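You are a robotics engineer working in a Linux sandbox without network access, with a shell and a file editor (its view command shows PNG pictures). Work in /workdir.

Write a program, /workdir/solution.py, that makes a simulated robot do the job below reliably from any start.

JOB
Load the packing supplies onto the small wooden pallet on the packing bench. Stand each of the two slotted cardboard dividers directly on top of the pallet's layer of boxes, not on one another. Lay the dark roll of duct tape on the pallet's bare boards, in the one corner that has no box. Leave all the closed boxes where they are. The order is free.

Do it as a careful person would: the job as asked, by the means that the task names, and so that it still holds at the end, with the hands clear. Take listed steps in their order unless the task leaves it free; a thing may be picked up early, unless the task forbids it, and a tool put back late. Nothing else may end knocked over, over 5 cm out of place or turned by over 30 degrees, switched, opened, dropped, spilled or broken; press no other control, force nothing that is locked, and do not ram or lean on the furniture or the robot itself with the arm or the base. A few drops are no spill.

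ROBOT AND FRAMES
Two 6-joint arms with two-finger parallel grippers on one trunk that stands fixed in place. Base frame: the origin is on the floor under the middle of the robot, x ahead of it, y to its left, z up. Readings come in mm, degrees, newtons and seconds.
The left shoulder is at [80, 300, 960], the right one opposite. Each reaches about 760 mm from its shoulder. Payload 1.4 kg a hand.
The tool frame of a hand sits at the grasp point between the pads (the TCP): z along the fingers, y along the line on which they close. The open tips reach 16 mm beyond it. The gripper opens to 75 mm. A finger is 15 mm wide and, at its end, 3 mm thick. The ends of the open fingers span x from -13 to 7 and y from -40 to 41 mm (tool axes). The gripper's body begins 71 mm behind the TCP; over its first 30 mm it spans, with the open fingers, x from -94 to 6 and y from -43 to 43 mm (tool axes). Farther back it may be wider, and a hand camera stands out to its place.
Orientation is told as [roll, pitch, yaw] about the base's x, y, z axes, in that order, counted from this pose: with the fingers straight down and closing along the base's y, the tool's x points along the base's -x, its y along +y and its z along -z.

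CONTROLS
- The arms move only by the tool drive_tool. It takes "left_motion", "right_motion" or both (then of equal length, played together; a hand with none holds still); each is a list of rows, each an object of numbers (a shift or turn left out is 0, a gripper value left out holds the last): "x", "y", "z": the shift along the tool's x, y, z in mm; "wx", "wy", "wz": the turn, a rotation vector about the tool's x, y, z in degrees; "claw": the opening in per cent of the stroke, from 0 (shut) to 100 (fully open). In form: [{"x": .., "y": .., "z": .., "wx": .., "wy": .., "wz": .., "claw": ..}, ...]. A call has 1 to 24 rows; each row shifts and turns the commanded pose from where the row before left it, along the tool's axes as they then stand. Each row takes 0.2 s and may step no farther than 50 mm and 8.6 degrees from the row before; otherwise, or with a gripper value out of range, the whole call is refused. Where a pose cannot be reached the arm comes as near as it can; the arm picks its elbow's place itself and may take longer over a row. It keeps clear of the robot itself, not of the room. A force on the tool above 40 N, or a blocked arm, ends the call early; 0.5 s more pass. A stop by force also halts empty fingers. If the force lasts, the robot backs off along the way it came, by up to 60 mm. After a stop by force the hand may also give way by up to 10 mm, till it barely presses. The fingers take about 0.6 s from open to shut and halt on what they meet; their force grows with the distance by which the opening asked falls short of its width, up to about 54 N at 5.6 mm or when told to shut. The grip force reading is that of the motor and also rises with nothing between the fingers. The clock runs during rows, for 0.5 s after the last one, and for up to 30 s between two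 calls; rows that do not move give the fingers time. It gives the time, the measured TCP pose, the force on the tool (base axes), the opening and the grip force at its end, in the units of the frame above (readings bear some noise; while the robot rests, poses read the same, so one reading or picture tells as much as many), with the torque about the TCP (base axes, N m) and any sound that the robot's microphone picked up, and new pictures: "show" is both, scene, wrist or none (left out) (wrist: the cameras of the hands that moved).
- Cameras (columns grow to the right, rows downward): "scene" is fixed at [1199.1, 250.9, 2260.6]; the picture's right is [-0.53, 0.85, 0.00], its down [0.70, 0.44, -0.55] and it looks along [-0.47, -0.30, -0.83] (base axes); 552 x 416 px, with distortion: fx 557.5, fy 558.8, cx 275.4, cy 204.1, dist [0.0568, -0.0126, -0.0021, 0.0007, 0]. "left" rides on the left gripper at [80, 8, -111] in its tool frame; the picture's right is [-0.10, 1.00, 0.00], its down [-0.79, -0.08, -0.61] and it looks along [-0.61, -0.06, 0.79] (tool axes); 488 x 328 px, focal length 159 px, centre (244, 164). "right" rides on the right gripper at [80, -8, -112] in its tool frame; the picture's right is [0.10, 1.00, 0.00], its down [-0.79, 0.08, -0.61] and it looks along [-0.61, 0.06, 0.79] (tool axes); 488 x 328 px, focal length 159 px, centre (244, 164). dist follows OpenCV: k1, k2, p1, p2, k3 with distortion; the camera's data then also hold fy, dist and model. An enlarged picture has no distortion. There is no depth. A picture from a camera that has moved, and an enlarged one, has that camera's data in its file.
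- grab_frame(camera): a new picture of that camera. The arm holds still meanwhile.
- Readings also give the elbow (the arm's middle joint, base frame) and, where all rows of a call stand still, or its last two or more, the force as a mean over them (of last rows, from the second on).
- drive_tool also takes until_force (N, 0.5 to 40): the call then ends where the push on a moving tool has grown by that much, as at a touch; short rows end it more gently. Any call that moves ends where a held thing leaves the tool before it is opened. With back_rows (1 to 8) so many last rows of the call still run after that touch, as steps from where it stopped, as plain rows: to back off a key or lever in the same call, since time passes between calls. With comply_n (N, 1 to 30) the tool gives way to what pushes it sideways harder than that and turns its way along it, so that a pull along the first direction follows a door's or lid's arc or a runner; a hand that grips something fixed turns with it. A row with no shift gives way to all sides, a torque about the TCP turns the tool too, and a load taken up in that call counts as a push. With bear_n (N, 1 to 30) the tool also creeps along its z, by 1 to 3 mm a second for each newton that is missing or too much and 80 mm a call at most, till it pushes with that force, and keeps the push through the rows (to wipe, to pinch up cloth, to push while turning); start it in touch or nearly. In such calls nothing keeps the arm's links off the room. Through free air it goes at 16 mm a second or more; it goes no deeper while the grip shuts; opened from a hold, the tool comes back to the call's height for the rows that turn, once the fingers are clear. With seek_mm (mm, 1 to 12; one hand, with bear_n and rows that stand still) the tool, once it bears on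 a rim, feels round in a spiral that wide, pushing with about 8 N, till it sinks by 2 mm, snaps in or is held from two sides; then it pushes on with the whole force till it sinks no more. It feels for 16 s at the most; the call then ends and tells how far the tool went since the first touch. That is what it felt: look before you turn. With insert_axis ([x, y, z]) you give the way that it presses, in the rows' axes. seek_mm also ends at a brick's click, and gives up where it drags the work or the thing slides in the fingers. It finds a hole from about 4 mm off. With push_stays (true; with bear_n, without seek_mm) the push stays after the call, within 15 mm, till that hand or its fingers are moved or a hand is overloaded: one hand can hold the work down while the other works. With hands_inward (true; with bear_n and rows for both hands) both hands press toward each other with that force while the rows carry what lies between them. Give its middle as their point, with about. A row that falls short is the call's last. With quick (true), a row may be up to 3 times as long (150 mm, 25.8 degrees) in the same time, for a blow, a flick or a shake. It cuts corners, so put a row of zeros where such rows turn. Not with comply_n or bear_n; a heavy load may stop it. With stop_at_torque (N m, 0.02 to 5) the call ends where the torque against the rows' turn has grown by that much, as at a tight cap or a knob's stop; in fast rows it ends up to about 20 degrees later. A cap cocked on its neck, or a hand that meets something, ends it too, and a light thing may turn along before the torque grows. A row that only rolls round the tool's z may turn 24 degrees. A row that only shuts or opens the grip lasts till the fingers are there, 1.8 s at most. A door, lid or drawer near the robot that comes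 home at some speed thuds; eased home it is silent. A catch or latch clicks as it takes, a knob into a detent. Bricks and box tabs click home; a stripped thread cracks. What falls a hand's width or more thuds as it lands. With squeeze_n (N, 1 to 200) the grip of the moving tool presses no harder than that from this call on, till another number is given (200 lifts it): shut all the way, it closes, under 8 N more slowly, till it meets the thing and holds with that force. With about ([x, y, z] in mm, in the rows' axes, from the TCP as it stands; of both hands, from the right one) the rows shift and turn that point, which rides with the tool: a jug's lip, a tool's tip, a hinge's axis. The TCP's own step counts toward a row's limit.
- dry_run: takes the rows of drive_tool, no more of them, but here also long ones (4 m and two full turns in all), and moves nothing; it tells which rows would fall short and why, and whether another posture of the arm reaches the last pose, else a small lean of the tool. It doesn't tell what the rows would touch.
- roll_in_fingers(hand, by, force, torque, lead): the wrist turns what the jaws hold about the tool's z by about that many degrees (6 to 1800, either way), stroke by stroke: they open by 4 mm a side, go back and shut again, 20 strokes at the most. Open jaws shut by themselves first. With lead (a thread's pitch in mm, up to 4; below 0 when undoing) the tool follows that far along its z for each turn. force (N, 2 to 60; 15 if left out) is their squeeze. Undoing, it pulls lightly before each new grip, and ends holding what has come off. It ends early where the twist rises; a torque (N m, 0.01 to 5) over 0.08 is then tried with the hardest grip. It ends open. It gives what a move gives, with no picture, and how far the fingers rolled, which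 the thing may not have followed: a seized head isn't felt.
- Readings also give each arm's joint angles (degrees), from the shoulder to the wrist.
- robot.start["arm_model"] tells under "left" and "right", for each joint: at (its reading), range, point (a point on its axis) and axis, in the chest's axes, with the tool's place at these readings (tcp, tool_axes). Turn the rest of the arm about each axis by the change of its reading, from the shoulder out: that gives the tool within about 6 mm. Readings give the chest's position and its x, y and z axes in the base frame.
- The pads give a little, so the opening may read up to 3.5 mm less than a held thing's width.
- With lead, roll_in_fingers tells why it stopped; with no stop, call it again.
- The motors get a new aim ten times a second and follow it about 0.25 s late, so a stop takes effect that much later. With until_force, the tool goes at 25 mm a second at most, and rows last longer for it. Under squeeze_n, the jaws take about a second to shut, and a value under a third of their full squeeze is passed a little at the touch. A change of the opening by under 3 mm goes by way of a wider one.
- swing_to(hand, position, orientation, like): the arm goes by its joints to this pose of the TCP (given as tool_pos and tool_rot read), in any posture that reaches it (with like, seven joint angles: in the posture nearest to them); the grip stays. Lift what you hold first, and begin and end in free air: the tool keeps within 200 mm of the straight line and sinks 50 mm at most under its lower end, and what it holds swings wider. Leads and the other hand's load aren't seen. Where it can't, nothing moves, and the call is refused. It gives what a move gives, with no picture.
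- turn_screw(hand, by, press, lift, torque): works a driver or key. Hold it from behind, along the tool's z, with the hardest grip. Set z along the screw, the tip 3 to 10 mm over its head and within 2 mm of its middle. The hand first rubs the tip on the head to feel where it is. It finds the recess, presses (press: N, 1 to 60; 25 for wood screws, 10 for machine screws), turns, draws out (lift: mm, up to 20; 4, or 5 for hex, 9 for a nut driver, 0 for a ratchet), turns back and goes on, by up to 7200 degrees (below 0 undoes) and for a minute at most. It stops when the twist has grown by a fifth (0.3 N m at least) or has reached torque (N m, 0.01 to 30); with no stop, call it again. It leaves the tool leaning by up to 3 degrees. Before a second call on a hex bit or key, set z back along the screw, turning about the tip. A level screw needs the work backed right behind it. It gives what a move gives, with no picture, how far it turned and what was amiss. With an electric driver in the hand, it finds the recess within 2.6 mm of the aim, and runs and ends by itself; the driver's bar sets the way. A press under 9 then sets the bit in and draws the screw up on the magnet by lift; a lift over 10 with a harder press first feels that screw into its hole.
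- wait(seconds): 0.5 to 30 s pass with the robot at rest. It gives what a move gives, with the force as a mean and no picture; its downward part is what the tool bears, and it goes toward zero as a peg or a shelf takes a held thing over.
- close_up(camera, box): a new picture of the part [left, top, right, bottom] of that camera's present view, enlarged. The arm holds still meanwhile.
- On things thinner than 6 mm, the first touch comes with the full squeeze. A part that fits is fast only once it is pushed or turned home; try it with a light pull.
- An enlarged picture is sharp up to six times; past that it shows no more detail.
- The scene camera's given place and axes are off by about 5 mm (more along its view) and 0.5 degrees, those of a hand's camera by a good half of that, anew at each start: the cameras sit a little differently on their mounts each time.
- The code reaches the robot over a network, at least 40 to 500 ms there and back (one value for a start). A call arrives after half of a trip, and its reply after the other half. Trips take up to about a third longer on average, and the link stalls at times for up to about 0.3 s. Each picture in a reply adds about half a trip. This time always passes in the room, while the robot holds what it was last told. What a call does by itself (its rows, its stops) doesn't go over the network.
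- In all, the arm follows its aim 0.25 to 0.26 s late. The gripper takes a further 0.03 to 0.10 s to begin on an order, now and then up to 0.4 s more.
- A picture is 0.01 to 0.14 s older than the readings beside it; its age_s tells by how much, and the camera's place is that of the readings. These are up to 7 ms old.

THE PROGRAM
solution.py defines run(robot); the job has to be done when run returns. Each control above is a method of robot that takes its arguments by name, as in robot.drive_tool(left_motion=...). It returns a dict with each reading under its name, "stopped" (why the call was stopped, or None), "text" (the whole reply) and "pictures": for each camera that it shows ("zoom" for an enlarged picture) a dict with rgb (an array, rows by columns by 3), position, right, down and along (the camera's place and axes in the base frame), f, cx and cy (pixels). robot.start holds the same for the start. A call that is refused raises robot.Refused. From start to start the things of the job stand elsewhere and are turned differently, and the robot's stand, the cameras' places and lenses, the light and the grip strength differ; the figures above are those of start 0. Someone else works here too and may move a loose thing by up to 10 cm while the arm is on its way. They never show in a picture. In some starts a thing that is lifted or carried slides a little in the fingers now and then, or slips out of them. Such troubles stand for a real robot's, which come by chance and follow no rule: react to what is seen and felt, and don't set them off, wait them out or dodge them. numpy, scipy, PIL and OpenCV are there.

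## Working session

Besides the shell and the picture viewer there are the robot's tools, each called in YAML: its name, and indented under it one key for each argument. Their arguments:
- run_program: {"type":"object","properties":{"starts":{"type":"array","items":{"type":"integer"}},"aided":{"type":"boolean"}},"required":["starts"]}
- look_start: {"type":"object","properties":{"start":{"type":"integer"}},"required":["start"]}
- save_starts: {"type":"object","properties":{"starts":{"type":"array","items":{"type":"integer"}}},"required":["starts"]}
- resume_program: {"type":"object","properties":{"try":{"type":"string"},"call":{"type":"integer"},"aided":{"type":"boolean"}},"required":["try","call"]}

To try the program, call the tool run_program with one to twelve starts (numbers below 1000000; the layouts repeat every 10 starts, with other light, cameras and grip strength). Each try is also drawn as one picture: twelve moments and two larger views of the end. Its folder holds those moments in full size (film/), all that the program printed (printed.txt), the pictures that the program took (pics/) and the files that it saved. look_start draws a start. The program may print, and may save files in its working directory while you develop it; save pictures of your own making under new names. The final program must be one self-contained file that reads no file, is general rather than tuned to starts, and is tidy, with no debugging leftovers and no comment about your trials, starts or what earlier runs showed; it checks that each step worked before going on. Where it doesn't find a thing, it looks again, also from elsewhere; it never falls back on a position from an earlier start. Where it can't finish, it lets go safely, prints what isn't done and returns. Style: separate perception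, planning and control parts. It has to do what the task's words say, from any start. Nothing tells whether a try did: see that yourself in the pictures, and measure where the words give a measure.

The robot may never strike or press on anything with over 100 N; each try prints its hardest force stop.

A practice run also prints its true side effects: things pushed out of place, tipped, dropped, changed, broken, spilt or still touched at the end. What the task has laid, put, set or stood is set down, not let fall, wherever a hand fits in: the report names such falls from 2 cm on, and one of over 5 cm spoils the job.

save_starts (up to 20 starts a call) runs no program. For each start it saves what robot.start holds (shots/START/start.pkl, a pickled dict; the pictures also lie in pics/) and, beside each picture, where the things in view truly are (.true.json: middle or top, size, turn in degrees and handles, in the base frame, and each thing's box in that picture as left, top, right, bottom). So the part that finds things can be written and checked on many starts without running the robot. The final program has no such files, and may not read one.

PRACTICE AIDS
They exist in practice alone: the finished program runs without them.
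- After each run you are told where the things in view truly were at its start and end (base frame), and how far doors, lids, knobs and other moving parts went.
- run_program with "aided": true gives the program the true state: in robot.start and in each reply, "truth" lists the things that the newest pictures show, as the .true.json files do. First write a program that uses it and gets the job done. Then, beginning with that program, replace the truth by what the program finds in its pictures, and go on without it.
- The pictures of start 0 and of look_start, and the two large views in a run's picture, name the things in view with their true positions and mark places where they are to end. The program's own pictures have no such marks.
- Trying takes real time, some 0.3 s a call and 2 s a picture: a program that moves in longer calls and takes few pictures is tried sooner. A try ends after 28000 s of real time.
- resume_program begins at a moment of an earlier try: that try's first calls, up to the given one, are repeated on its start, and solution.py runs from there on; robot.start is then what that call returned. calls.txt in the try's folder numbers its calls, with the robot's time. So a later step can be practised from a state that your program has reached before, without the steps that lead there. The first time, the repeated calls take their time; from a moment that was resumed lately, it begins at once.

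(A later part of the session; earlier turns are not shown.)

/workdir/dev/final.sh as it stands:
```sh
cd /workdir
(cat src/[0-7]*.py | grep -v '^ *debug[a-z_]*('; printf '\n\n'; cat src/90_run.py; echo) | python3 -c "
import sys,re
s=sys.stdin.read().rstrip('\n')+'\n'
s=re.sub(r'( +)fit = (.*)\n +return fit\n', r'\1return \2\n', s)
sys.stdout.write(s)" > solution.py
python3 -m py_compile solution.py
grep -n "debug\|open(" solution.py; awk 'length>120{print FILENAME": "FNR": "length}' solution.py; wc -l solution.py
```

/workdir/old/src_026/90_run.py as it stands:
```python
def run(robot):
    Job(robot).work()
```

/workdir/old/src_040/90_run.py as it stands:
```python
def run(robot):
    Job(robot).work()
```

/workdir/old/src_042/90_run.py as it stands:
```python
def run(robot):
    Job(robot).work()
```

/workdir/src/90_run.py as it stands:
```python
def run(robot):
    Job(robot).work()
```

```bash
cd /workdir; for r in runs/043_*; do echo "== $r"; grep -h "plan tape\|PRINT\|survey\|grip \|held" $r/debug.txt | awk '/plan tape/{f=1} f' | sed -e 's/survey divider.*tape True/survey/' | cut -c1-130 | head -16; done; echo; grep -h "plan div\|PRINT\|survey\|held\|sight.*s 0.[0-4]" runs/043_start275/debug.txt | head -12 | cut -c1-170;  grep -h "plan div\|PRINT\|survey\|held\|sight.*s 0.[0-4]" runs/043_start295/debug.txt | head -40 | cut -c1-170
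```

```text
== runs/043_start205
230 plan tape [777.5 197.1 965.1] left [-15.9   2.3  50.1] pitch 74.00 None None
240 plan tape [773.8 198.3 962.5] left [-19.2   2.8  50.6] pitch 72.00 None None
258 grip miss [ 0.8  1.  -0.4] [-0.1 -0.2  0.2] thing [771.7 198.8 962.7]
261 grip 0.00 41.40
278 survey [757.6 200.4 965.2] -0;
278 plan tape [757.6 200.4 965.2] left [ -8.6 -44.1  48.3] pitch 74.00 [524.2 -96.3 956.1] -30.14
288 plan tape [753.8 201.  962. ] left [ -9.  -43.9  47.5] pitch 72.00 [524.2 -96.3 956.1] -30.14
306 grip miss [ 1.4 -0.9  0.7] [-0.6  0.9 -1.2] thing [751.2 201.9 961.4]
309 grip 20.10 54.00
315 held 19.40 1.88 [-16.8 -45.5  51.1] pitch 70.28 swing 0
323 held 17.00 2.04 [-17.2 -45.2  53.3] pitch 70.68 swing 0
326 held 17.00 2.81 [-16.7 -45.1  52.8] pitch 71.54 swing 0
328 held 17.00 0.98 [-17.  -45.5  52.8] pitch 70.56 swing 0
350 survey [ 526.3 -101.2  954.7] -30;
350 PRINT Done: both dividers stand on the boxes and the tape lies in the free corner.
== runs/043_start245
218 plan tape [777.2 200.7 966. ] left [-15.9   2.2  50.1] pitch 74.00 None None
229 plan tape [771.2 202.  963.1] left [-21.7   3.   51.1] pitch 70.00 None None
250 grip miss [ 2.7 -0.9 -2.7] [-0.1 -0.3 -0.1] thing [768.3 202.7 962.3]
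252 grip 0.00 42.00
270 survey [750.8 203.6 965.2] 0;
270 plan tape [750.8 203.6 965.2] left [ -8.8 -44.   47.5] pitch 72.00 [525.  -92.8 957.9] -30.10
281 plan tape [745.4 204.3 962. ] left [ -9.3 -43.8  46.6] pitch 70.00 [525.  -92.8 957.9] -30.10
306 grip miss [ 1.6 -1.2 -1.5] [-1.   0.3 -1.5] thing [742.2 205.1 961.2]
308 grip 21.10 53.80
316 held 20.90 1.59 [ -9.7 -41.2  44.4] pitch 68.98 swing 0
324 held 19.40 3.42 [-13.8 -42.1  47.1] pitch 66.20 swing 0
328 held 19.40 0.50 [-14.1 -42.   47.6] pitch 66.33 swing 0
332 held 19.40 1.70 [-13.5 -41.6  46.6] pitch 64.86 swing 0
359 survey [523.3 -96.4 954.8] -27;
359 PRINT Done: both dividers stand on the boxes and the tape lies in the free corner.
== runs/043_start275
308 plan tape [780.4 193.6 963.1] left [-15.9   2.3  50.1] pitch 74.00 None None
321 plan tape [776.3 195.  961.4] left [-19.1   2.8  50.6] pitch 72.00 None None
340 grip miss [ 0.7 -0.2 -1.7] [0.2 1.4 0.2] thing [774.4 195.7 961.4]
343 grip 0.00 34.40
361 survey [763.9 196.8 964.1] -0;
361 plan tape [763.9 196.8 964.1] left [-23.7   3.5  51.5] pitch 68.00 None None
373 plan tape [761.3 196.9 961.7] left [-25.3   3.7  51.9] pitch 66.00 None None
392 grip miss [ 1.  -1.3 -3.2] [ 0.3  1.5 -0.1] thing [759.2 197.4 961.5]
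395 grip 0.00 33.90
411 survey [753.5 198.7 963.8] 0;
411 plan tape [753.5 198.7 963.8] left [ -9.2 -43.9  47.5] pitch 72.00 [519.9 -98.  956. ] -30.54
423 plan tape [750.5 199.  961.5] left [ -9.6 -43.7  46.6] pitch 70.00 [519.9 -98.  956. ] -30.54
443 grip miss [ 0.4 -2.7  0.2] [ 0.4  0.7 -0.2] thing [748.9 199.6 961.5]
447 grip 22.60 54.00
453 held 20.10 9.57 [-18.3 -46.1  52.3] pitch 60.72 swing 0
461 held 20.10 0.65 [-18.1 -46.3  52.3] pitch 60.67 swing 0
== runs/043_start295
374 plan tape [772.  195.5 965.5] left [-19.1   2.8  50.6] pitch 72.00 None None
387 plan tape [774.7 194.8 965.5] left [-19.1   2.8  50.6] pitch 72.00 None None
412 grip miss [ 0.5 -1.5  1.5] [-0.2 -0.6 -0.3] thing [774.2 194.9 966.2]
414 grip 0.00 29.10
432 survey [755.  198.2 965.2] 0;
432 plan tape [755.  198.2 965.2] left [-25.3   3.8  51.9] pitch 66.00 None None
444 plan tape [757.5 197.8 965.4] left [-25.3   3.8  51.9] pitch 66.00 None None
463 grip miss [-1.8  1.1  0.4] [0.3 1.2 0.1] thing [757.7 198.1 966.2]
466 grip 0.00 28.50
482 survey [747.1 199.5 965.1] -0;
482 plan tape [747.1 199.5 965.1] left [ -9.2 -43.8  46.6] pitch 70.00 [521.  -98.5 958.1] -30.23
494 plan tape [748.7 198.8 965.4] left [ -9.1 -43.8  46.6] pitch 70.00 [521.  -98.5 958.1] -30.23
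516 grip miss [-1.3 -1.6  0.3] [0.5 0.3 0.3] thing [748.4 198.9 966.3]
519 grip 20.60 53.80
527 held 19.90 0.35 [-19.4 -44.8  49. ] pitch 69.37 swing 0
531 PRINT Setback: the left hand was stopped: stopped in row 7 (left hand): the held thing left the tool; the commanded pose is no
== runs/043_start315
208 plan tape [783.4 200.7 967.2] left [-22.8   3.1  52.1] pitch 74.00 None None
218 plan tape [777.4 201.5 965.6] left [-19.2   2.6  50.6] pitch 72.00 None None
235 grip miss [-0.4  0.2 -2.2] [ 0.2  1.  -0.1] thing [777.8 201.8 967.2]
237 grip 0.00 41.60
254 survey [770.8 203.2 967.2] 0;
254 plan tape [770.8 203.2 967.2] left [-19.2   2.7  50.6] pitch 72.00 None None
264 plan tape [765.8 203.6 963.4] left [-23.7   3.3  51.5] pitch 68.00 None None
280 grip miss [ 1.  -0.9 -1.9] [ 0.  1. -0.] thing [764.7 203.8 963.9]
282 grip 0.00 41.20
297 survey [761.5 204.9 967.2] 0;
297 plan tape [761.5 204.9 967.2] left [ -8.4 -44.1  48.3] pitch 74.00 [530.9 -94.8 958.3] -29.97
307 plan tape [757.5 205.6 964.3] left [ -8.8 -44.   47.5] pitch 72.00 [530.9 -94.8 958.3] -29.97
324 grip miss [-1.4 -3.6 -1.4] [ 0.2  1.  -0.3] thing [755.2 206.2 964.1]
327 grip 20.10 54.00
332 held 19.90 1.99 [-20.3 -47.6  51.2] pitch 70.58 swing 0
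339 held 19.90 0.74 [-20.7 -47.7  51.1] pitch 70.26 swing 0
== runs/043_start325
255 plan tape [774.5 200.8 968. ] left [-19.2   2.7  50.6] pitch 72.00 None None
268 plan tape [771.  201.6 964.9] left [-21.7   3.   51.1] pitch 70.00 None None
287 grip miss [-0.1  2.1  0.9] [0.3 0.7 0.5] thing [772.7 201.6 966.6]
290 grip 0.00 38.10
307 survey [757.4 202.9 968.2] -0;
307 plan tape [757.4 202.9 968.2] left [-25.3   3.4  51.9] pitch 66.00 None None
319 plan tape [755.1 203.1 965.5] left [-25.3   3.4  51.9] pitch 66.00 None None
342 grip miss [ 2.  -2.7  0.4] [-0.1  1.  -0.1] thing [753.2 203.8 965.3]
346 grip 0.00 37.70
363 survey [744.9 205.4 968. ] -1;
363 plan tape [744.9 205.4 968. ] left [ -8.5 -43.9  46.6] pitch 70.00 [520.7 -94.  957.1] -30.02
376 plan tape [741.4 205.7 965.3] left [ -8.8 -43.8  45.8] pitch 68.00 [520.7 -94.  957.1] -30.02
398 grip miss [ 1.9 -4.9 -0.8] [-0.1  0.2 -1.2] thing [741.  206.2 965.8]
402 grip 19.90 53.70
408 held 19.90 0.44 [-15.2 -45.   51.7] pitch 67.24 swing 0
408 PRINT The tape sits loosely in the fingers and is put back for a new grip.

48 survey divider True [ 570.   176.3 1008.1] -1; divider True [570.  176.3 858.1] -1; tape True [780.5 193.5 963.1] -0;
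48 plan divider [ 570.   176.3 1008.1] right [-29. -41. 120.] pitch 95.00 [ 654.7 -444.3 1066. ] -0.54
74 plan divider [ 574.4  178.4 1011.2] right [-29. -41. 120.] pitch 95.00 [ 654.7 -444.3 1066. ] -0.54
105 held 0.60 1.02 [-28.6 -39.9 118.4] pitch 95.11 swing 0.11
116 held 0.60 1.68 [-28.3 -39.4 118.6] pitch 95.68 swing 0.68
123 held 0.60 0.43 [-28.5 -39.3 118.7] pitch 95.70 swing 0.70
128 held 0.60 2.68 [-28.4 -39.4 118.4] pitch 95.70 swing 0.70
155 survey divider True [ 658.4 -443.2 1061.3] -1; divider True [570.8 174.9 857.1] -0; tape True [780.5 193.5 963.1] 0;
155 plan divider [570.8 174.9 857.1] right [-29. -41. 120.] pitch 90.00 [ 717.  -194.8 1066. ] 14.46
169 plan divider [572.8 174.4 857.9] right [-29. -41. 120.] pitch 90.00 [ 717.  -194.8 1066. ] 14.46
189 PRINT Setback: the divider doesn't show where it was.
199 survey divider True [ 658.4 -443.1 1061.3] -1; divider True [625.1 151.3 856.1] -1; tape True [780.7 193.5 962.6] 0;
47 survey divider True [ 569.4  175.2 1008.2] -0; divider True [569.4 175.2 858.2] -0; tape True [772.2 195.4 965.9] 0;
47 plan divider [ 569.4  175.2 1008.2] right [-29. -41. 120.] pitch 95.00 [ 657.6 -444.1 1068.1] -0.23
72 plan divider [ 572.9  177.1 1010.3] right [-29. -41. 120.] pitch 95.00 [ 657.6 -444.1 1068.1] -0.23
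105 held 0.70 0.46 [-28.6 -38.7 121.5] pitch 94.50 swing 0
116 held 0.70 4.28 [-28.4 -38.6 125.1] pitch 97.95 swing 2.95
122 held 0.70 1.36 [-28.6 -38.9 125.1] pitch 98.22 swing 3.22
126 held 0.70 3.64 [-28.5 -38.7 125.2] pitch 98.18 swing 3.18
149 survey divider True [ 660.2 -443.7 1065.6] -0; divider True [567.  174.8 857.5] 0; tape True [772.1 195.4 965.7] 0;
149 plan divider [567.  174.8 857.5] right [-29. -41. 120.] pitch 90.00 [ 718.7 -194.3 1068.1] 14.77
162 plan divider [569.5 175.3 859.3] right [-29. -41. 120.] pitch 90.00 [ 718.7 -194.3 1068.1] 14.77
174 sight 28 divider <[616.2 161.1 859.4] yaw -0.2 tilt 0.6 s 0.49 n 47> moved [ 46.7 -13.9   0. ] tcp in thing [-160.   -32.6  119.3]
181 PRINT Setback: the divider doesn't show where it was.
190 survey divider True [ 660.4 -443.6 1065.7] -0; divider True [616.5 240.5 857. ] -2; tape True [772.5 195.3 966.3] 0;
190 plan divider [616.5 240.5 857. ] left [-29. -41. 120.] pitch 75.00 [555.  146.3 858.1] -0.23
209 plan divider [614.2 241.7 858.6] left [-52. -41. 118.] pitch 95.00 [ 659.  -114.1 1068.1] -45.23
237 held 0.70 0.97 [-51.3 -42.  117.6] pitch 95.25 swing 0.25
245 held 0.70 25.63 [-51.5 -41.6 127.2] pitch 122.15 swing 27.15
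245 PRINT Setback: the divider has swung down in the fingers.
245 held 0.70 25.72 [-51.6 -41.9 127. ] pitch 122.24 swing 27.24
250 held 0.70 9.70 [-51.2 -41.6 127.6] pitch 122.10 swing 27.10
250 held 0.70 10.04 [-51.2 -41.6 127.6] pitch 122.05 swing 27.05
259 held 0.70 6.95 [-51.3 -41.5 127.3] pitch 122.28 swing 27.28
290 survey divider True [ 660.4 -443.6 1065.7] -0; divider True [ 658.4 -111.1 1065.9] -44; tape True [772.  195.4 965.3] 0;
290 plan divider [ 658.4 -111.1 1065.9] right [  0. -70. 120.] pitch 80.00 [ 658.5 -234.1 1068.1] -90.23
299 plan divider [ 663.9 -109.  1068.2] right [  0. -70. 120.] pitch 85.00 [ 658.5 -234.1 1068.1] -90.23
327 held 0.70 1.13 [ -2.1 -68.4 120.8] pitch 85.88 swing 0
332 held 0.70 13.17 [ -1.9 -67.8 125. ] pitch 99.09 swing 11.09
332 PRINT Setback: the divider has swung down in the fingers.
332 held 0.70 13.21 [ -2.2 -67.7 135.9] pitch 99.11 swing 11.11
340 held 0.70 3.44 [ -2.4 -68.  136.3] pitch 98.75 swing 10.75
344 held 0.70 3.93 [ -2.2 -67.8 136. ] pitch 99.29 swing 11.29
348 held 0.70 6.51 [ -2.3 -67.9 136.2] pitch 99.03 swing 11.03
374 survey divider True [ 660.1 -443.9 1065.6] 0; divider True [ 662.  -236.1 1066.1] -90; tape True [772.  195.5 965.5] 0;
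432 survey divider True [ 660.2 -443.7 1065.6] 0; divider True [ 662.1 -236.1 1066.2] -90; tape True [755.  198.2 965.2] 0;
482 survey divider True [ 660.7 -443.4 1065.9] 0; divider True [ 662.1 -236.1 1066.2] -90; tape True [747.1 199.5 965.1] -0;
527 held 19.90 0.35 [-19.4 -44.8  49. ] pitch 69.37 swing 0
531 PRINT Setback: the left hand was stopped: stopped in row 7 (left hand): the held thing left the tool; the commanded pose is now the measured one.
543 survey divider True [ 660.7 -443.4 1065.9] -0; divider True [ 662.1 -236.1 1066.2] -90; tape True [494.2 170.6 855. ] 0;
597 held 21.70 0.37 [ 30.5 -30.5  34. ] pitch 47.47 swing 0
604 held 21.70 0.50 [ 29.7 -30.8  34.5] pitch 47.93 swing 0
```

```bash
cd /workdir && tail -32 runs/042_start315/calls.txt | cut -c1-140; ls runs | grep -i "03[3-6]"; grep -n "arm_model\|pictures" dev/*.py dev/*.sh | head
```

```text
235 297.1 s drive_tool
236 301.3 s drive_tool
237 302.1 s swing_to
238 302.2 s grab_frame
239 302.4 s close_up
240 302.9 s close_up
241 303.4 s close_up
242 307.3 s close_up
243 308.1 s grab_frame
244 308.3 s close_up
245 308.9 s close_up
246 309.5 s close_up
247 310.3 s grab_frame
248 310.5 s close_up
249 311.2 s close_up
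250 311.9 s close_up
251 312.8 s grab_frame
252 312.9 s close_up
253 313.5 s close_up
254 314.3 s close_up
255 315.1 s grab_frame
256 315.2 s close_up
257 315.9 s close_up
258 316.6 s close_up
259 317.5 s grab_frame
260 317.6 s close_up
261 318.3 s close_up
262 318.9 s close_up
263 319.7 s grab_frame
264 319.8 s close_up
265 320.4 s close_up
266 321.1 s close_up
034_start117
035_start117
036_start150
036_start151
036_start152
036_start153
036_start154
036_start155
036_start156
036_start157
036_start158
036_start159
036_start160
036_start161
dev/base0.py:13:        s.r=robot; s.last=robot.start; s.arm={h:Arm(robot.start,h) for h in('left','right')}; s.log=[]; s.scene=Cam(robot.start['pictures']['scene'])
dev/base0.py:40:        s.log.append(dict(tag=tag,hand=h,pic=list(r['pictures'].values())[0],last={k:v for k,v in s.last.items() if k not in('pictures','text')},truth=r.get('truth')))
dev/devlib.py:32:    return arm, read.inverse()@View(s['pictures'][side]).pose
dev/drop.py:8:        rng = np.random.default_rng(int(np.asarray(hand.link.robot.start["pictures"]["scene"]["position"]).sum() * 10))
dev/e3.py:6:    return h, h.read.inverse()@View(s['pictures'][side]).pose
dev/harness.py:7:d={'arm_model':plain(s['arm_model']),'chest position':plain(s['chest position']),'pictures':{k:{'position':plain(s['pictures'][k]['position'])} for k in ('left','right')}}
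dev/harness55.py:7:d={'arm_model':plain(s['arm_model']),'chest position':plain(s['chest position']),'pictures':{k:{'position':plain(s['pictures'][k]['position'])} for k in ('left','right')}}
dev/kin.py:12:        m=start['arm_model'][side]; idx=[0,1,3,4,5,6]
dev/t2.py:7:    s=pickle.load(open(f'/workdir/shots/{i}/start.pkl','rb')); c=Cam(s['pictures']['scene'])
dev/t3.py:8:        def grab_frame(self,camera): return {'pictures':{camera:s['pictures'][camera]}}
```

```bash
cd /workdir && sh dev/final.sh && wc -l solution.py && sed -n 1,420p solution.py
```

```text
1734 solution.py
1734 solution.py
"""Load a small pallet: two dividers onto its layer of boxes, a roll of tape into its free corner.

The file has four parts: perception (where things and hands are), planning (grips, places and
paths), control (moving one hand) and the job itself. Lengths are in mm, angles in degrees.
"""
import heapq
from contextlib import contextmanager
from dataclasses import dataclass
from functools import partial
from itertools import permutations, product

import cv2
import numpy as np
from scipy.spatial.transform import Rotation

# Sizes of the things
BOX = np.array([128.0, 190.0, 110.0])
BOX_PITCH = np.array([134.0, 198.0])
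PALLET = np.array([400.0, 600.0, 100.0])
DIVIDER = np.array([164.0, 246.0, 150.0])
CROSS_PANEL_Y, PANEL_THICKNESS = 41.0, 2.0
TAPE_RADIUS, CORE_RADIUS, HOLE_RADIUS, TAPE_HEIGHT = 57.5, 41.0, 38.0, 48.0

X, Y, Z = np.eye(3)
FINGERS_DOWN = np.diag([-1.0, 1.0, -1.0])


# ======================================================================================
# Geometry
# ======================================================================================

def unit(v):
    return v / np.maximum(np.linalg.norm(v, axis=-1, keepdims=True), 1e-9)


def turn(vector):
    """Matrix of a rotation vector, or of each of many."""
    return Rotation.from_rotvec(vector, degrees=True).as_matrix()


def turn_vector(matrix):
    return Rotation.from_matrix(matrix).as_rotvec(degrees=True)


def wrap(angle, period=360.0):
    return (angle + period / 2) % period - period / 2


def bearing(v):
    return np.degrees(np.arctan2(v[..., 1], v[..., 0]))


@dataclass
class Pose:
    """A frame: its origin p and its axes as the columns of R."""
    p: np.ndarray
    R: np.ndarray

    @staticmethod
    def upright(p, yaw=0.0):
        return Pose(np.array(p, float), turn(yaw * Z))

    def __call__(self, points):
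        return np.asarray(points, float) @ self.R.T + self.p

    def __matmul__(self, other):
        return Pose(self(other.p), self.R @ other.R)

    def local(self, points):
        return (np.asarray(points, float) - self.p) @ self.R

    def inverse(self):
        return Pose(-self.p @ self.R, self.R.T)

    def shifted(self, shift):
        return Pose(self.p + shift, self.R)

    def turned(self, vector, about):
        spin = turn(vector)
        return Pose(about + spin @ (self.p - about), spin @ self.R)

    def distance_to(self, other):
        return np.linalg.norm(other.p - self.p)

    def angle_to(self, other):
        return np.linalg.norm(turn_vector(self.R.T @ other.R))

    def twist_to(self, other, pivot):
        """The turn about a pivot and the shift that take this frame to another."""
        return np.concatenate([turn_vector(other.R @ self.R.T), other(self.local(pivot)) - pivot])

    @property
    def yaw(self):
        return bearing(self.R[:, 0])

    @property
    def tilt(self):
        return np.degrees(np.arccos(np.clip(self.R[2, 2], -1, 1)))


ORIGIN = Pose.upright([0, 0, 0])


def swung(held, angle):
    """A thing's pose in the tool frame after it has swung down about the line on which the fingers close."""
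    return held.turned(angle * Y, ORIGIN.p)


@dataclass
class Block:
    """A cuboid about the origin of its pose."""
    pose: Pose
    half: np.ndarray

    def distance(self, points):
        beyond = np.abs(self.pose.local(points)) - self.half
        return np.linalg.norm(np.maximum(beyond, 0), axis=-1) + np.minimum(beyond.max(-1), 0)

    def hides(self, points, eye, skip=3.0):
        """Which points it hides from the eye; the first `skip` mm from a point don't count."""
        start = self.pose.local(points)
        way = self.pose.local(eye) - start
        length = np.linalg.norm(way, axis=-1)
        way = np.where(np.abs(way) < 1e-6, 1e-6, way) / length[:, None]
        a, b = (-self.half - start) / way, (self.half - start) / way
        enter, leave = np.minimum(a, b).max(-1), np.maximum(a, b).min(-1)
        return np.maximum(enter, skip) < np.minimum(leave, length)


def block(frame, low, high):
    """The cuboid between two corners that are given in a frame."""
    low, high = np.array(low, float), np.array(high, float)
    return Block(Pose(frame((low + high) / 2), frame.R), np.abs(high - low) / 2)


@dataclass
class Balls:
    """A body made of spheres."""
    centres: np.ndarray
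    radii: np.ndarray

    def distance(self, points):
        return (np.linalg.norm(points[..., None, :] - self.centres, axis=-1) - self.radii).min(-1)

    def hides(self, points, eye):
        way = unit(eye - points)
        offset = self.centres - points[:, None]
        along = np.clip(np.einsum("pbk,pk->pb", offset, way), 0, np.linalg.norm(eye - points, axis=1)[:, None])
        return (np.linalg.norm(offset - along[..., None] * way[:, None], axis=-1) < self.radii).any(1)


# ======================================================================================
# Perception: fitting outlines to pictures
# ======================================================================================

STEP, LIGHT, DARK = range(3)  # an edge shows as a step in colour, a light line or a dark line
WAYS = 12                     # directions of edges that are told apart


class View:
    """A picture and the camera that took it."""

    def __init__(self, picture, correction=ORIGIN):
        axes = np.column_stack([picture["right"], picture["down"], picture["along"]])
        self.pose = correction @ Pose(np.array(picture["position"], float), Rotation.from_matrix(axes).as_matrix())
        self.focal = np.array([picture["f"], picture.get("fy", picture["f"])], float)
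        self.centre = np.array([picture["cx"], picture["cy"]], float)
        self.dist = np.array(picture.get("dist", np.zeros(5)), float)
        self.size = np.array(picture["rgb"].shape[1::-1])
        self.rgb = picture["rgb"]
        logs = np.log(cv2.GaussianBlur(self.rgb.astype(np.float32), (0, 0), 0.6) + 15)
        red, green, blue = logs.transpose(2, 0, 1)
        self.image = np.dstack([(red + green + blue) / 3, 1.2 * (red - green), 0.9 * (green - blue)])

    def depth(self, points):
        return self.pose.local(points)[..., 2]

    def project(self, points):
        local = self.pose.local(points)
        x, y = np.moveaxis(local[..., :2] / np.maximum(local[..., 2:], 1.0), -1, 0)
        k1, k2, p1, p2, k3 = self.dist
        r = np.minimum(x * x + y * y, 1.0)
        gain = 1 + r * (k1 + r * (k2 + r * k3))
        bent = [x * gain + 2 * p1 * x * y + p2 * (r + 2 * x * x), y * gain + p1 * (r + 2 * y * y) + 2 * p2 * x * y]
        return np.stack(bent, -1) * self.focal + self.centre - 0.5

    def shows(self, points, border=2):
        pixels = self.project(points)
        return (self.depth(points) > 15) & ((pixels > border) & (pixels < self.size - 1 - border)).all(-1)

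    def sample(self, pixels):
        """The picture's brightness and two colour values at these pixels."""
        flat = pixels.reshape(pixels.shape[0], -1, 2).astype(np.float32)
        values = cv2.remap(self.image, flat, None, cv2.INTER_LINEAR, borderMode=cv2.BORDER_REPLICATE)
        return values.reshape(*pixels.shape[:-1], 3)

    def unexplained(self, points, things):
        """Which points are in view and don't show on the outline of one of these things."""
        mask = np.ones(self.size[::-1], np.uint8)
        for thing in things:
            ends = thing.shape.seen_from(thing.pose.local(self.pose.p))[:, :6].reshape(-1, 2, 3)
            ends = thing.pose(ends)[self.shows(thing.pose(ends), -30).all(1)]
            cv2.polylines(mask, list(np.rint(self.project(ends)).astype(np.int32)), False, 0, 4)
        return cv2.remap(mask, self.project(points).astype(np.float32), None, cv2.INTER_NEAREST) * self.shows(points)

    def window(self, points, margin):
        """The box [left, top, right, bottom] round these points, for a close-up."""
        pixels = self.project(points)
        low, high = np.clip(pixels.min(0) - margin, 0, self.size), np.clip(pixels.max(0) + margin, 0, self.size)
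        span = self.size * np.clip(((high - low) / self.size).max(), 1 / 5.5, 1.0)
        corner = np.clip((low + high - span) / 2, 0, self.size - span)
        return [int(v) for v in (*corner, *(corner + span))]


def pieces(start, end, kind, weight=1.0, length=20.0):
    """An edge cut into short pieces: rows of start, end, kind and weight (how surely it shows)."""
    start, end = np.array(start, float), np.array(end, float)
    stops = np.linspace(start, end, max(1, round(np.linalg.norm(end - start) / length)) + 1)
    return np.column_stack([stops[:-1], stops[1:], np.tile([kind, weight], (len(stops) - 1, 1))])


def circle(radius, height, kind, count=28):
    angles = np.linspace(0, 2 * np.pi, count + 1)
    radius *= 1 + (np.pi / count) ** 2 / 3
    stops = np.column_stack([radius * np.cos(angles), radius * np.sin(angles), np.full(count + 1, height)])
    return np.column_stack([stops[:-1], stops[1:], np.tile([kind, 1.0], (count, 1))])


def middles(edges):
    return (edges[:, :3] + edges[:, 3:6]) / 2


def unhidden(edges, solids, eye, frame=ORIGIN):
    points, hidden = frame(middles(edges)), np.zeros(len(edges), bool)
    for solid in solids:
        hidden |= solid.hides(points, eye)
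    return edges[~hidden]


class DividerShape:
    """A long panel along y through two cross panels; the origin is in the middle of its foot."""
    name = "divider"
    line_width = PANEL_THICKNESS + 1
    height = DIVIDER[2]
    symmetry = 180
    swings = (17, 34, 51)  # how far it may swing down in a pinch

    def __init__(self):
        self.panels = [(Pose.upright([0, 0, 0], 90), DIVIDER[1] / 2, 0.0)]  # frame, half length, rounding on top
        self.panels += [(Pose.upright([0, side * CROSS_PANEL_Y, 0]), DIVIDER[0] / 2, 14.0) for side in (-1, 1)]
        self.top = np.vstack([self._rim(panel, 0, self.height, LIGHT) for panel in self.panels])
        self.foot = np.vstack([frame(np.linspace(-half, half, 9)[:, None] * X) for frame, half, _ in self.panels])
        self.points = np.vstack([self.foot + share * self.height * Z for share in (0, 0.5, 1)])

    @staticmethod
    def _rim(panel, face, height, kind, weight=1.0):
        frame, half, rounded = panel
        inner, outer = (8.0, half - 0.7 * rounded) if rounded else (0.0, half)
        return np.vstack([pieces(frame([side * inner, face, height]), frame([side * outer, face, height]), kind, weight)
                          for side in (-1, 1)])

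    def solids(self, pose):
        return [block(pose @ frame, [-half, -1, 0], [half, 1, self.height]) for frame, half, _ in self.panels]

    def seen_from(self, eye):
        edges = []
        for panel in self.panels:
            frame, half, rounded = panel
            along, across, up = frame.local(eye)
            near = np.copysign(PANEL_THICKNESS / 2, across)
            for height, lead, weight in ((self.height, up - self.height, 1.0), (0.0, -up, 0.4)):
                cut_shows = lead > 0.2 * np.linalg.norm(eye)
                edges.append(self._rim(panel, 0 if cut_shows else near, height, LIGHT if cut_shows else STEP, weight))
            for end in (-half, half):
                face, weight = (near, 1.0) if along / end < 1 else (-near, 0.7)
                edges.append(pieces(frame([end, face, 4]), frame([end, face, self.height - 4 - rounded]), STEP, weight))
            if rounded:
                crease = [np.copysign(PANEL_THICKNESS / 2, along), near]
                edges.append(pieces(frame([*crease, 8]), frame([*crease, self.height - 8]), STEP, 0.3))
        return unhidden(np.vstack(edges), [Block(s.pose, s.half - 0.9) for s in self.solids(ORIGIN)], eye)


class TapeShape:
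    """A dark ring with a light core; the origin is in the middle of its lower face."""
    name = "tape"
    line_width = CORE_RADIUS - HOLE_RADIUS
    height = TAPE_HEIGHT
    symmetry = 0
    swings = ()

    def __init__(self):
        core = (CORE_RADIUS + HOLE_RADIUS) / 2
        self.top, self.bottom = (np.vstack([circle(TAPE_RADIUS, z, STEP), circle(core, z, LIGHT)])
                                 for z in (self.height, 0))
        self.points = np.vstack([circle(TAPE_RADIUS, z, STEP, 16)[:, :3] for z in (0, self.height)])

    def solids(self, pose):
        return [block(pose @ Pose.upright([0, 0, 0], yaw), [-TAPE_RADIUS, -24, 0], [TAPE_RADIUS, 24, self.height])
                for yaw in (0, 45, 90, 135)]

    def seen_from(self, eye):
        seen = []
        for face, lead in ((self.top, eye[2] - self.height), (self.bottom, -eye[2])):
            facing = (face[:, 6] == STEP) & (unit(middles(face)[:, :2]) @ eye[:2] > TAPE_RADIUS)
            seen.append(face if lead > 0.12 * np.linalg.norm(eye) else face[facing])
        reach = np.linalg.norm(eye[:2])
        if reach > 1.5 * TAPE_RADIUS:
            for side in (-1, 1):
                foot = turn((bearing(eye) + side * np.degrees(np.arccos(TAPE_RADIUS / reach))) * Z) @ X * TAPE_RADIUS
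                seen.append(pieces(foot + 2 * Z, foot + (self.height - 2) * Z, STEP, length=9.0))
        return np.vstack(seen)


class LayerShape:
    """Three by three boxes, less one corner; the origin is in the middle of their top."""
    line_width = 6.0
    height = 0.0
    symmetry = 180

    def __init__(self, free=None):
        self.free = free
        cells = [(i, j) for i in (-1, 0, 1) for j in (-1, 0, 1) if (i, j) != free]
        edges = []
        for cell in cells:
            for axis, side in ((0, -1), (0, 1), (1, -1), (1, 1)):
                out, along = np.eye(3)[axis] * side, np.eye(3)[1 - axis] * (BOX[1 - axis] / 2 - 4)
                middle = np.array([*(cell * BOX_PITCH), 0])
                if tuple(cell + out[:2]) not in cells:
                    middle += out * (BOX[axis] / 2 - 0.5)
                    edges.append(pieces(middle - along, middle + along, STEP, length=30.0))
                elif side > 0:
                    middle += out * BOX_PITCH[axis] / 2
                    edges.append(pieces(middle - along, middle + along, DARK, length=30.0))
        self.top = np.vstack(edges)
        self.points = middles(self.top)

    def seen_from(self, eye):
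        return self.top


def edge_responses(sample, flank):
    """How plainly a step, a light line and a dark line show; sample(d) gives the colours d across the edge."""
    middle, before, after = sample(0)[..., 0], sample(-flank)[..., 0], sample(flank)[..., 0]
    step = np.sqrt(np.square(sample(1.0) - sample(-1.0)).sum(-1))
    lines = middle - np.maximum(before, after), np.minimum(before, after) - middle
    return [step, *(1.5 * np.maximum(line, 0) for line in lines)]


def edge_maps(image, flank):
    """For each kind and direction of edge, how surely each pixel of an image shows one (0 to 1)."""
    def slid(source, way):
        return cv2.warpAffine(source, np.column_stack([np.eye(2), way]), source.shape[1::-1],
                              borderMode=cv2.BORDER_REPLICATE)

    maps = np.zeros((3, WAYS, *image.shape[:2]), np.float32)
    for way in range(WAYS):
        along, across = turn(way * 180 / WAYS * Z)[:2, :2].T
        smooth = (slid(image, -2.5 * along) + image + slid(image, 2.5 * along)) / 3
        maps[:, way] = edge_responses(lambda d: slid(smooth, d * across), flank)
    return maps ** 2 / (maps ** 2 + 0.12 ** 2)


def widened(strength, blur):
    """How near each pixel is to an edge, beyond what its surroundings give by chance."""
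    width = 2 * int(blur) + 1
    near = cv2.GaussianBlur(cv2.dilate(strength, np.ones((width, width))), (0, 0), blur / 2)
    return near - 0.7 * cv2.blur(near, (4 * width + 13,) * 2)


def way_of(directions):
    return np.rint(bearing(directions) * WAYS / 180).astype(int) % WAYS


def freedom(shift, lift, yaw, tilt):
    """Twists (turn, shift) whose sizes say how far a guess may be off in each way."""
    sizes = np.array([tilt, tilt, yaw, shift, shift, lift], float)
    return np.diag(sizes)[sizes > 0]


class Outline:
    """The pieces of a shape's edges that one picture would show if the shape had a certain pose."""

    def __init__(self, shape, pose, view, solids, border=2):
        edges = unhidden(shape.seen_from(pose.local(view.pose.p)), solids, view.pose.p, pose)
        start, end = view.project(pose(edges[:, :3])), view.project(pose(edges[:, 3:6]))
        keep = view.shows(pose(middles(edges)), border) & (np.linalg.norm(end - start, axis=1) > 1.5)
        self.view, self.start, self.end = view, start[keep], end[keep]
        self.points, self.kind, self.weight = pose(middles(edges[keep])), edges[keep, 6].astype(int), edges[keep, 7]
        self.normal = unit(self.end - self.start) @ [[0, 1], [-1, 0]]
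        self.flank = 1.3 + 0.6 * shape.line_width * view.focal[0] / view.depth(self.points)

    def moved(self, twists, pivot):
        """The pieces' pixels after each of many twists about a pivot."""
        turned = (self.points - pivot) @ np.swapaxes(turn(twists[:, :3]), 1, 2)
        return self.view.project(turned + pivot + twists[:, None, 3:])

    def slope(self, twists, pivot):
        """By how many pixels each twist moves each piece across itself."""
        shifts = self.moved(twists / 100, pivot) - self.view.project(self.points)
        return 100 * np.einsum("tpk,pk->pt", shifts, self.normal)

    def overlap(self, maps, twists, pivot, blur):
        """For each twist, the weight of the pieces that it lays near fitting edges."""
        columns, rows = np.moveaxis(np.rint(self.moved(twists, pivot)).astype(int) + 1, -1, 0)
        columns, rows = np.clip(columns, 0, self.view.size[0] + 1), np.clip(rows, 0, self.view.size[1] + 1)
        ways, total = way_of(self.end - self.start), 0.0
        for kind, way in set(zip(self.kind, ways)):
            group = (self.kind == kind) & (ways == way)
            total += np.pad(widened(maps[kind, way], blur), 1)[rows[:, group], columns[:, group]] @ self.weight[group]
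        return total

    def crossings(self, reach=12):
        """The strength and the exact offset of the edges that lie beside each piece, pixel by pixel."""
        offsets = np.arange(-reach - 1, reach + 2)
        line = self.start[:, None] + np.linspace(0.05, 0.95, 7)[:, None] * (self.end - self.start)[:, None]

        def sample(shift):
            across = (offsets + np.reshape(shift, (-1, 1)))[..., None] * self.normal[:, None]
            return self.view.sample(line[:, None] + across[:, :, None]).mean(2)
```

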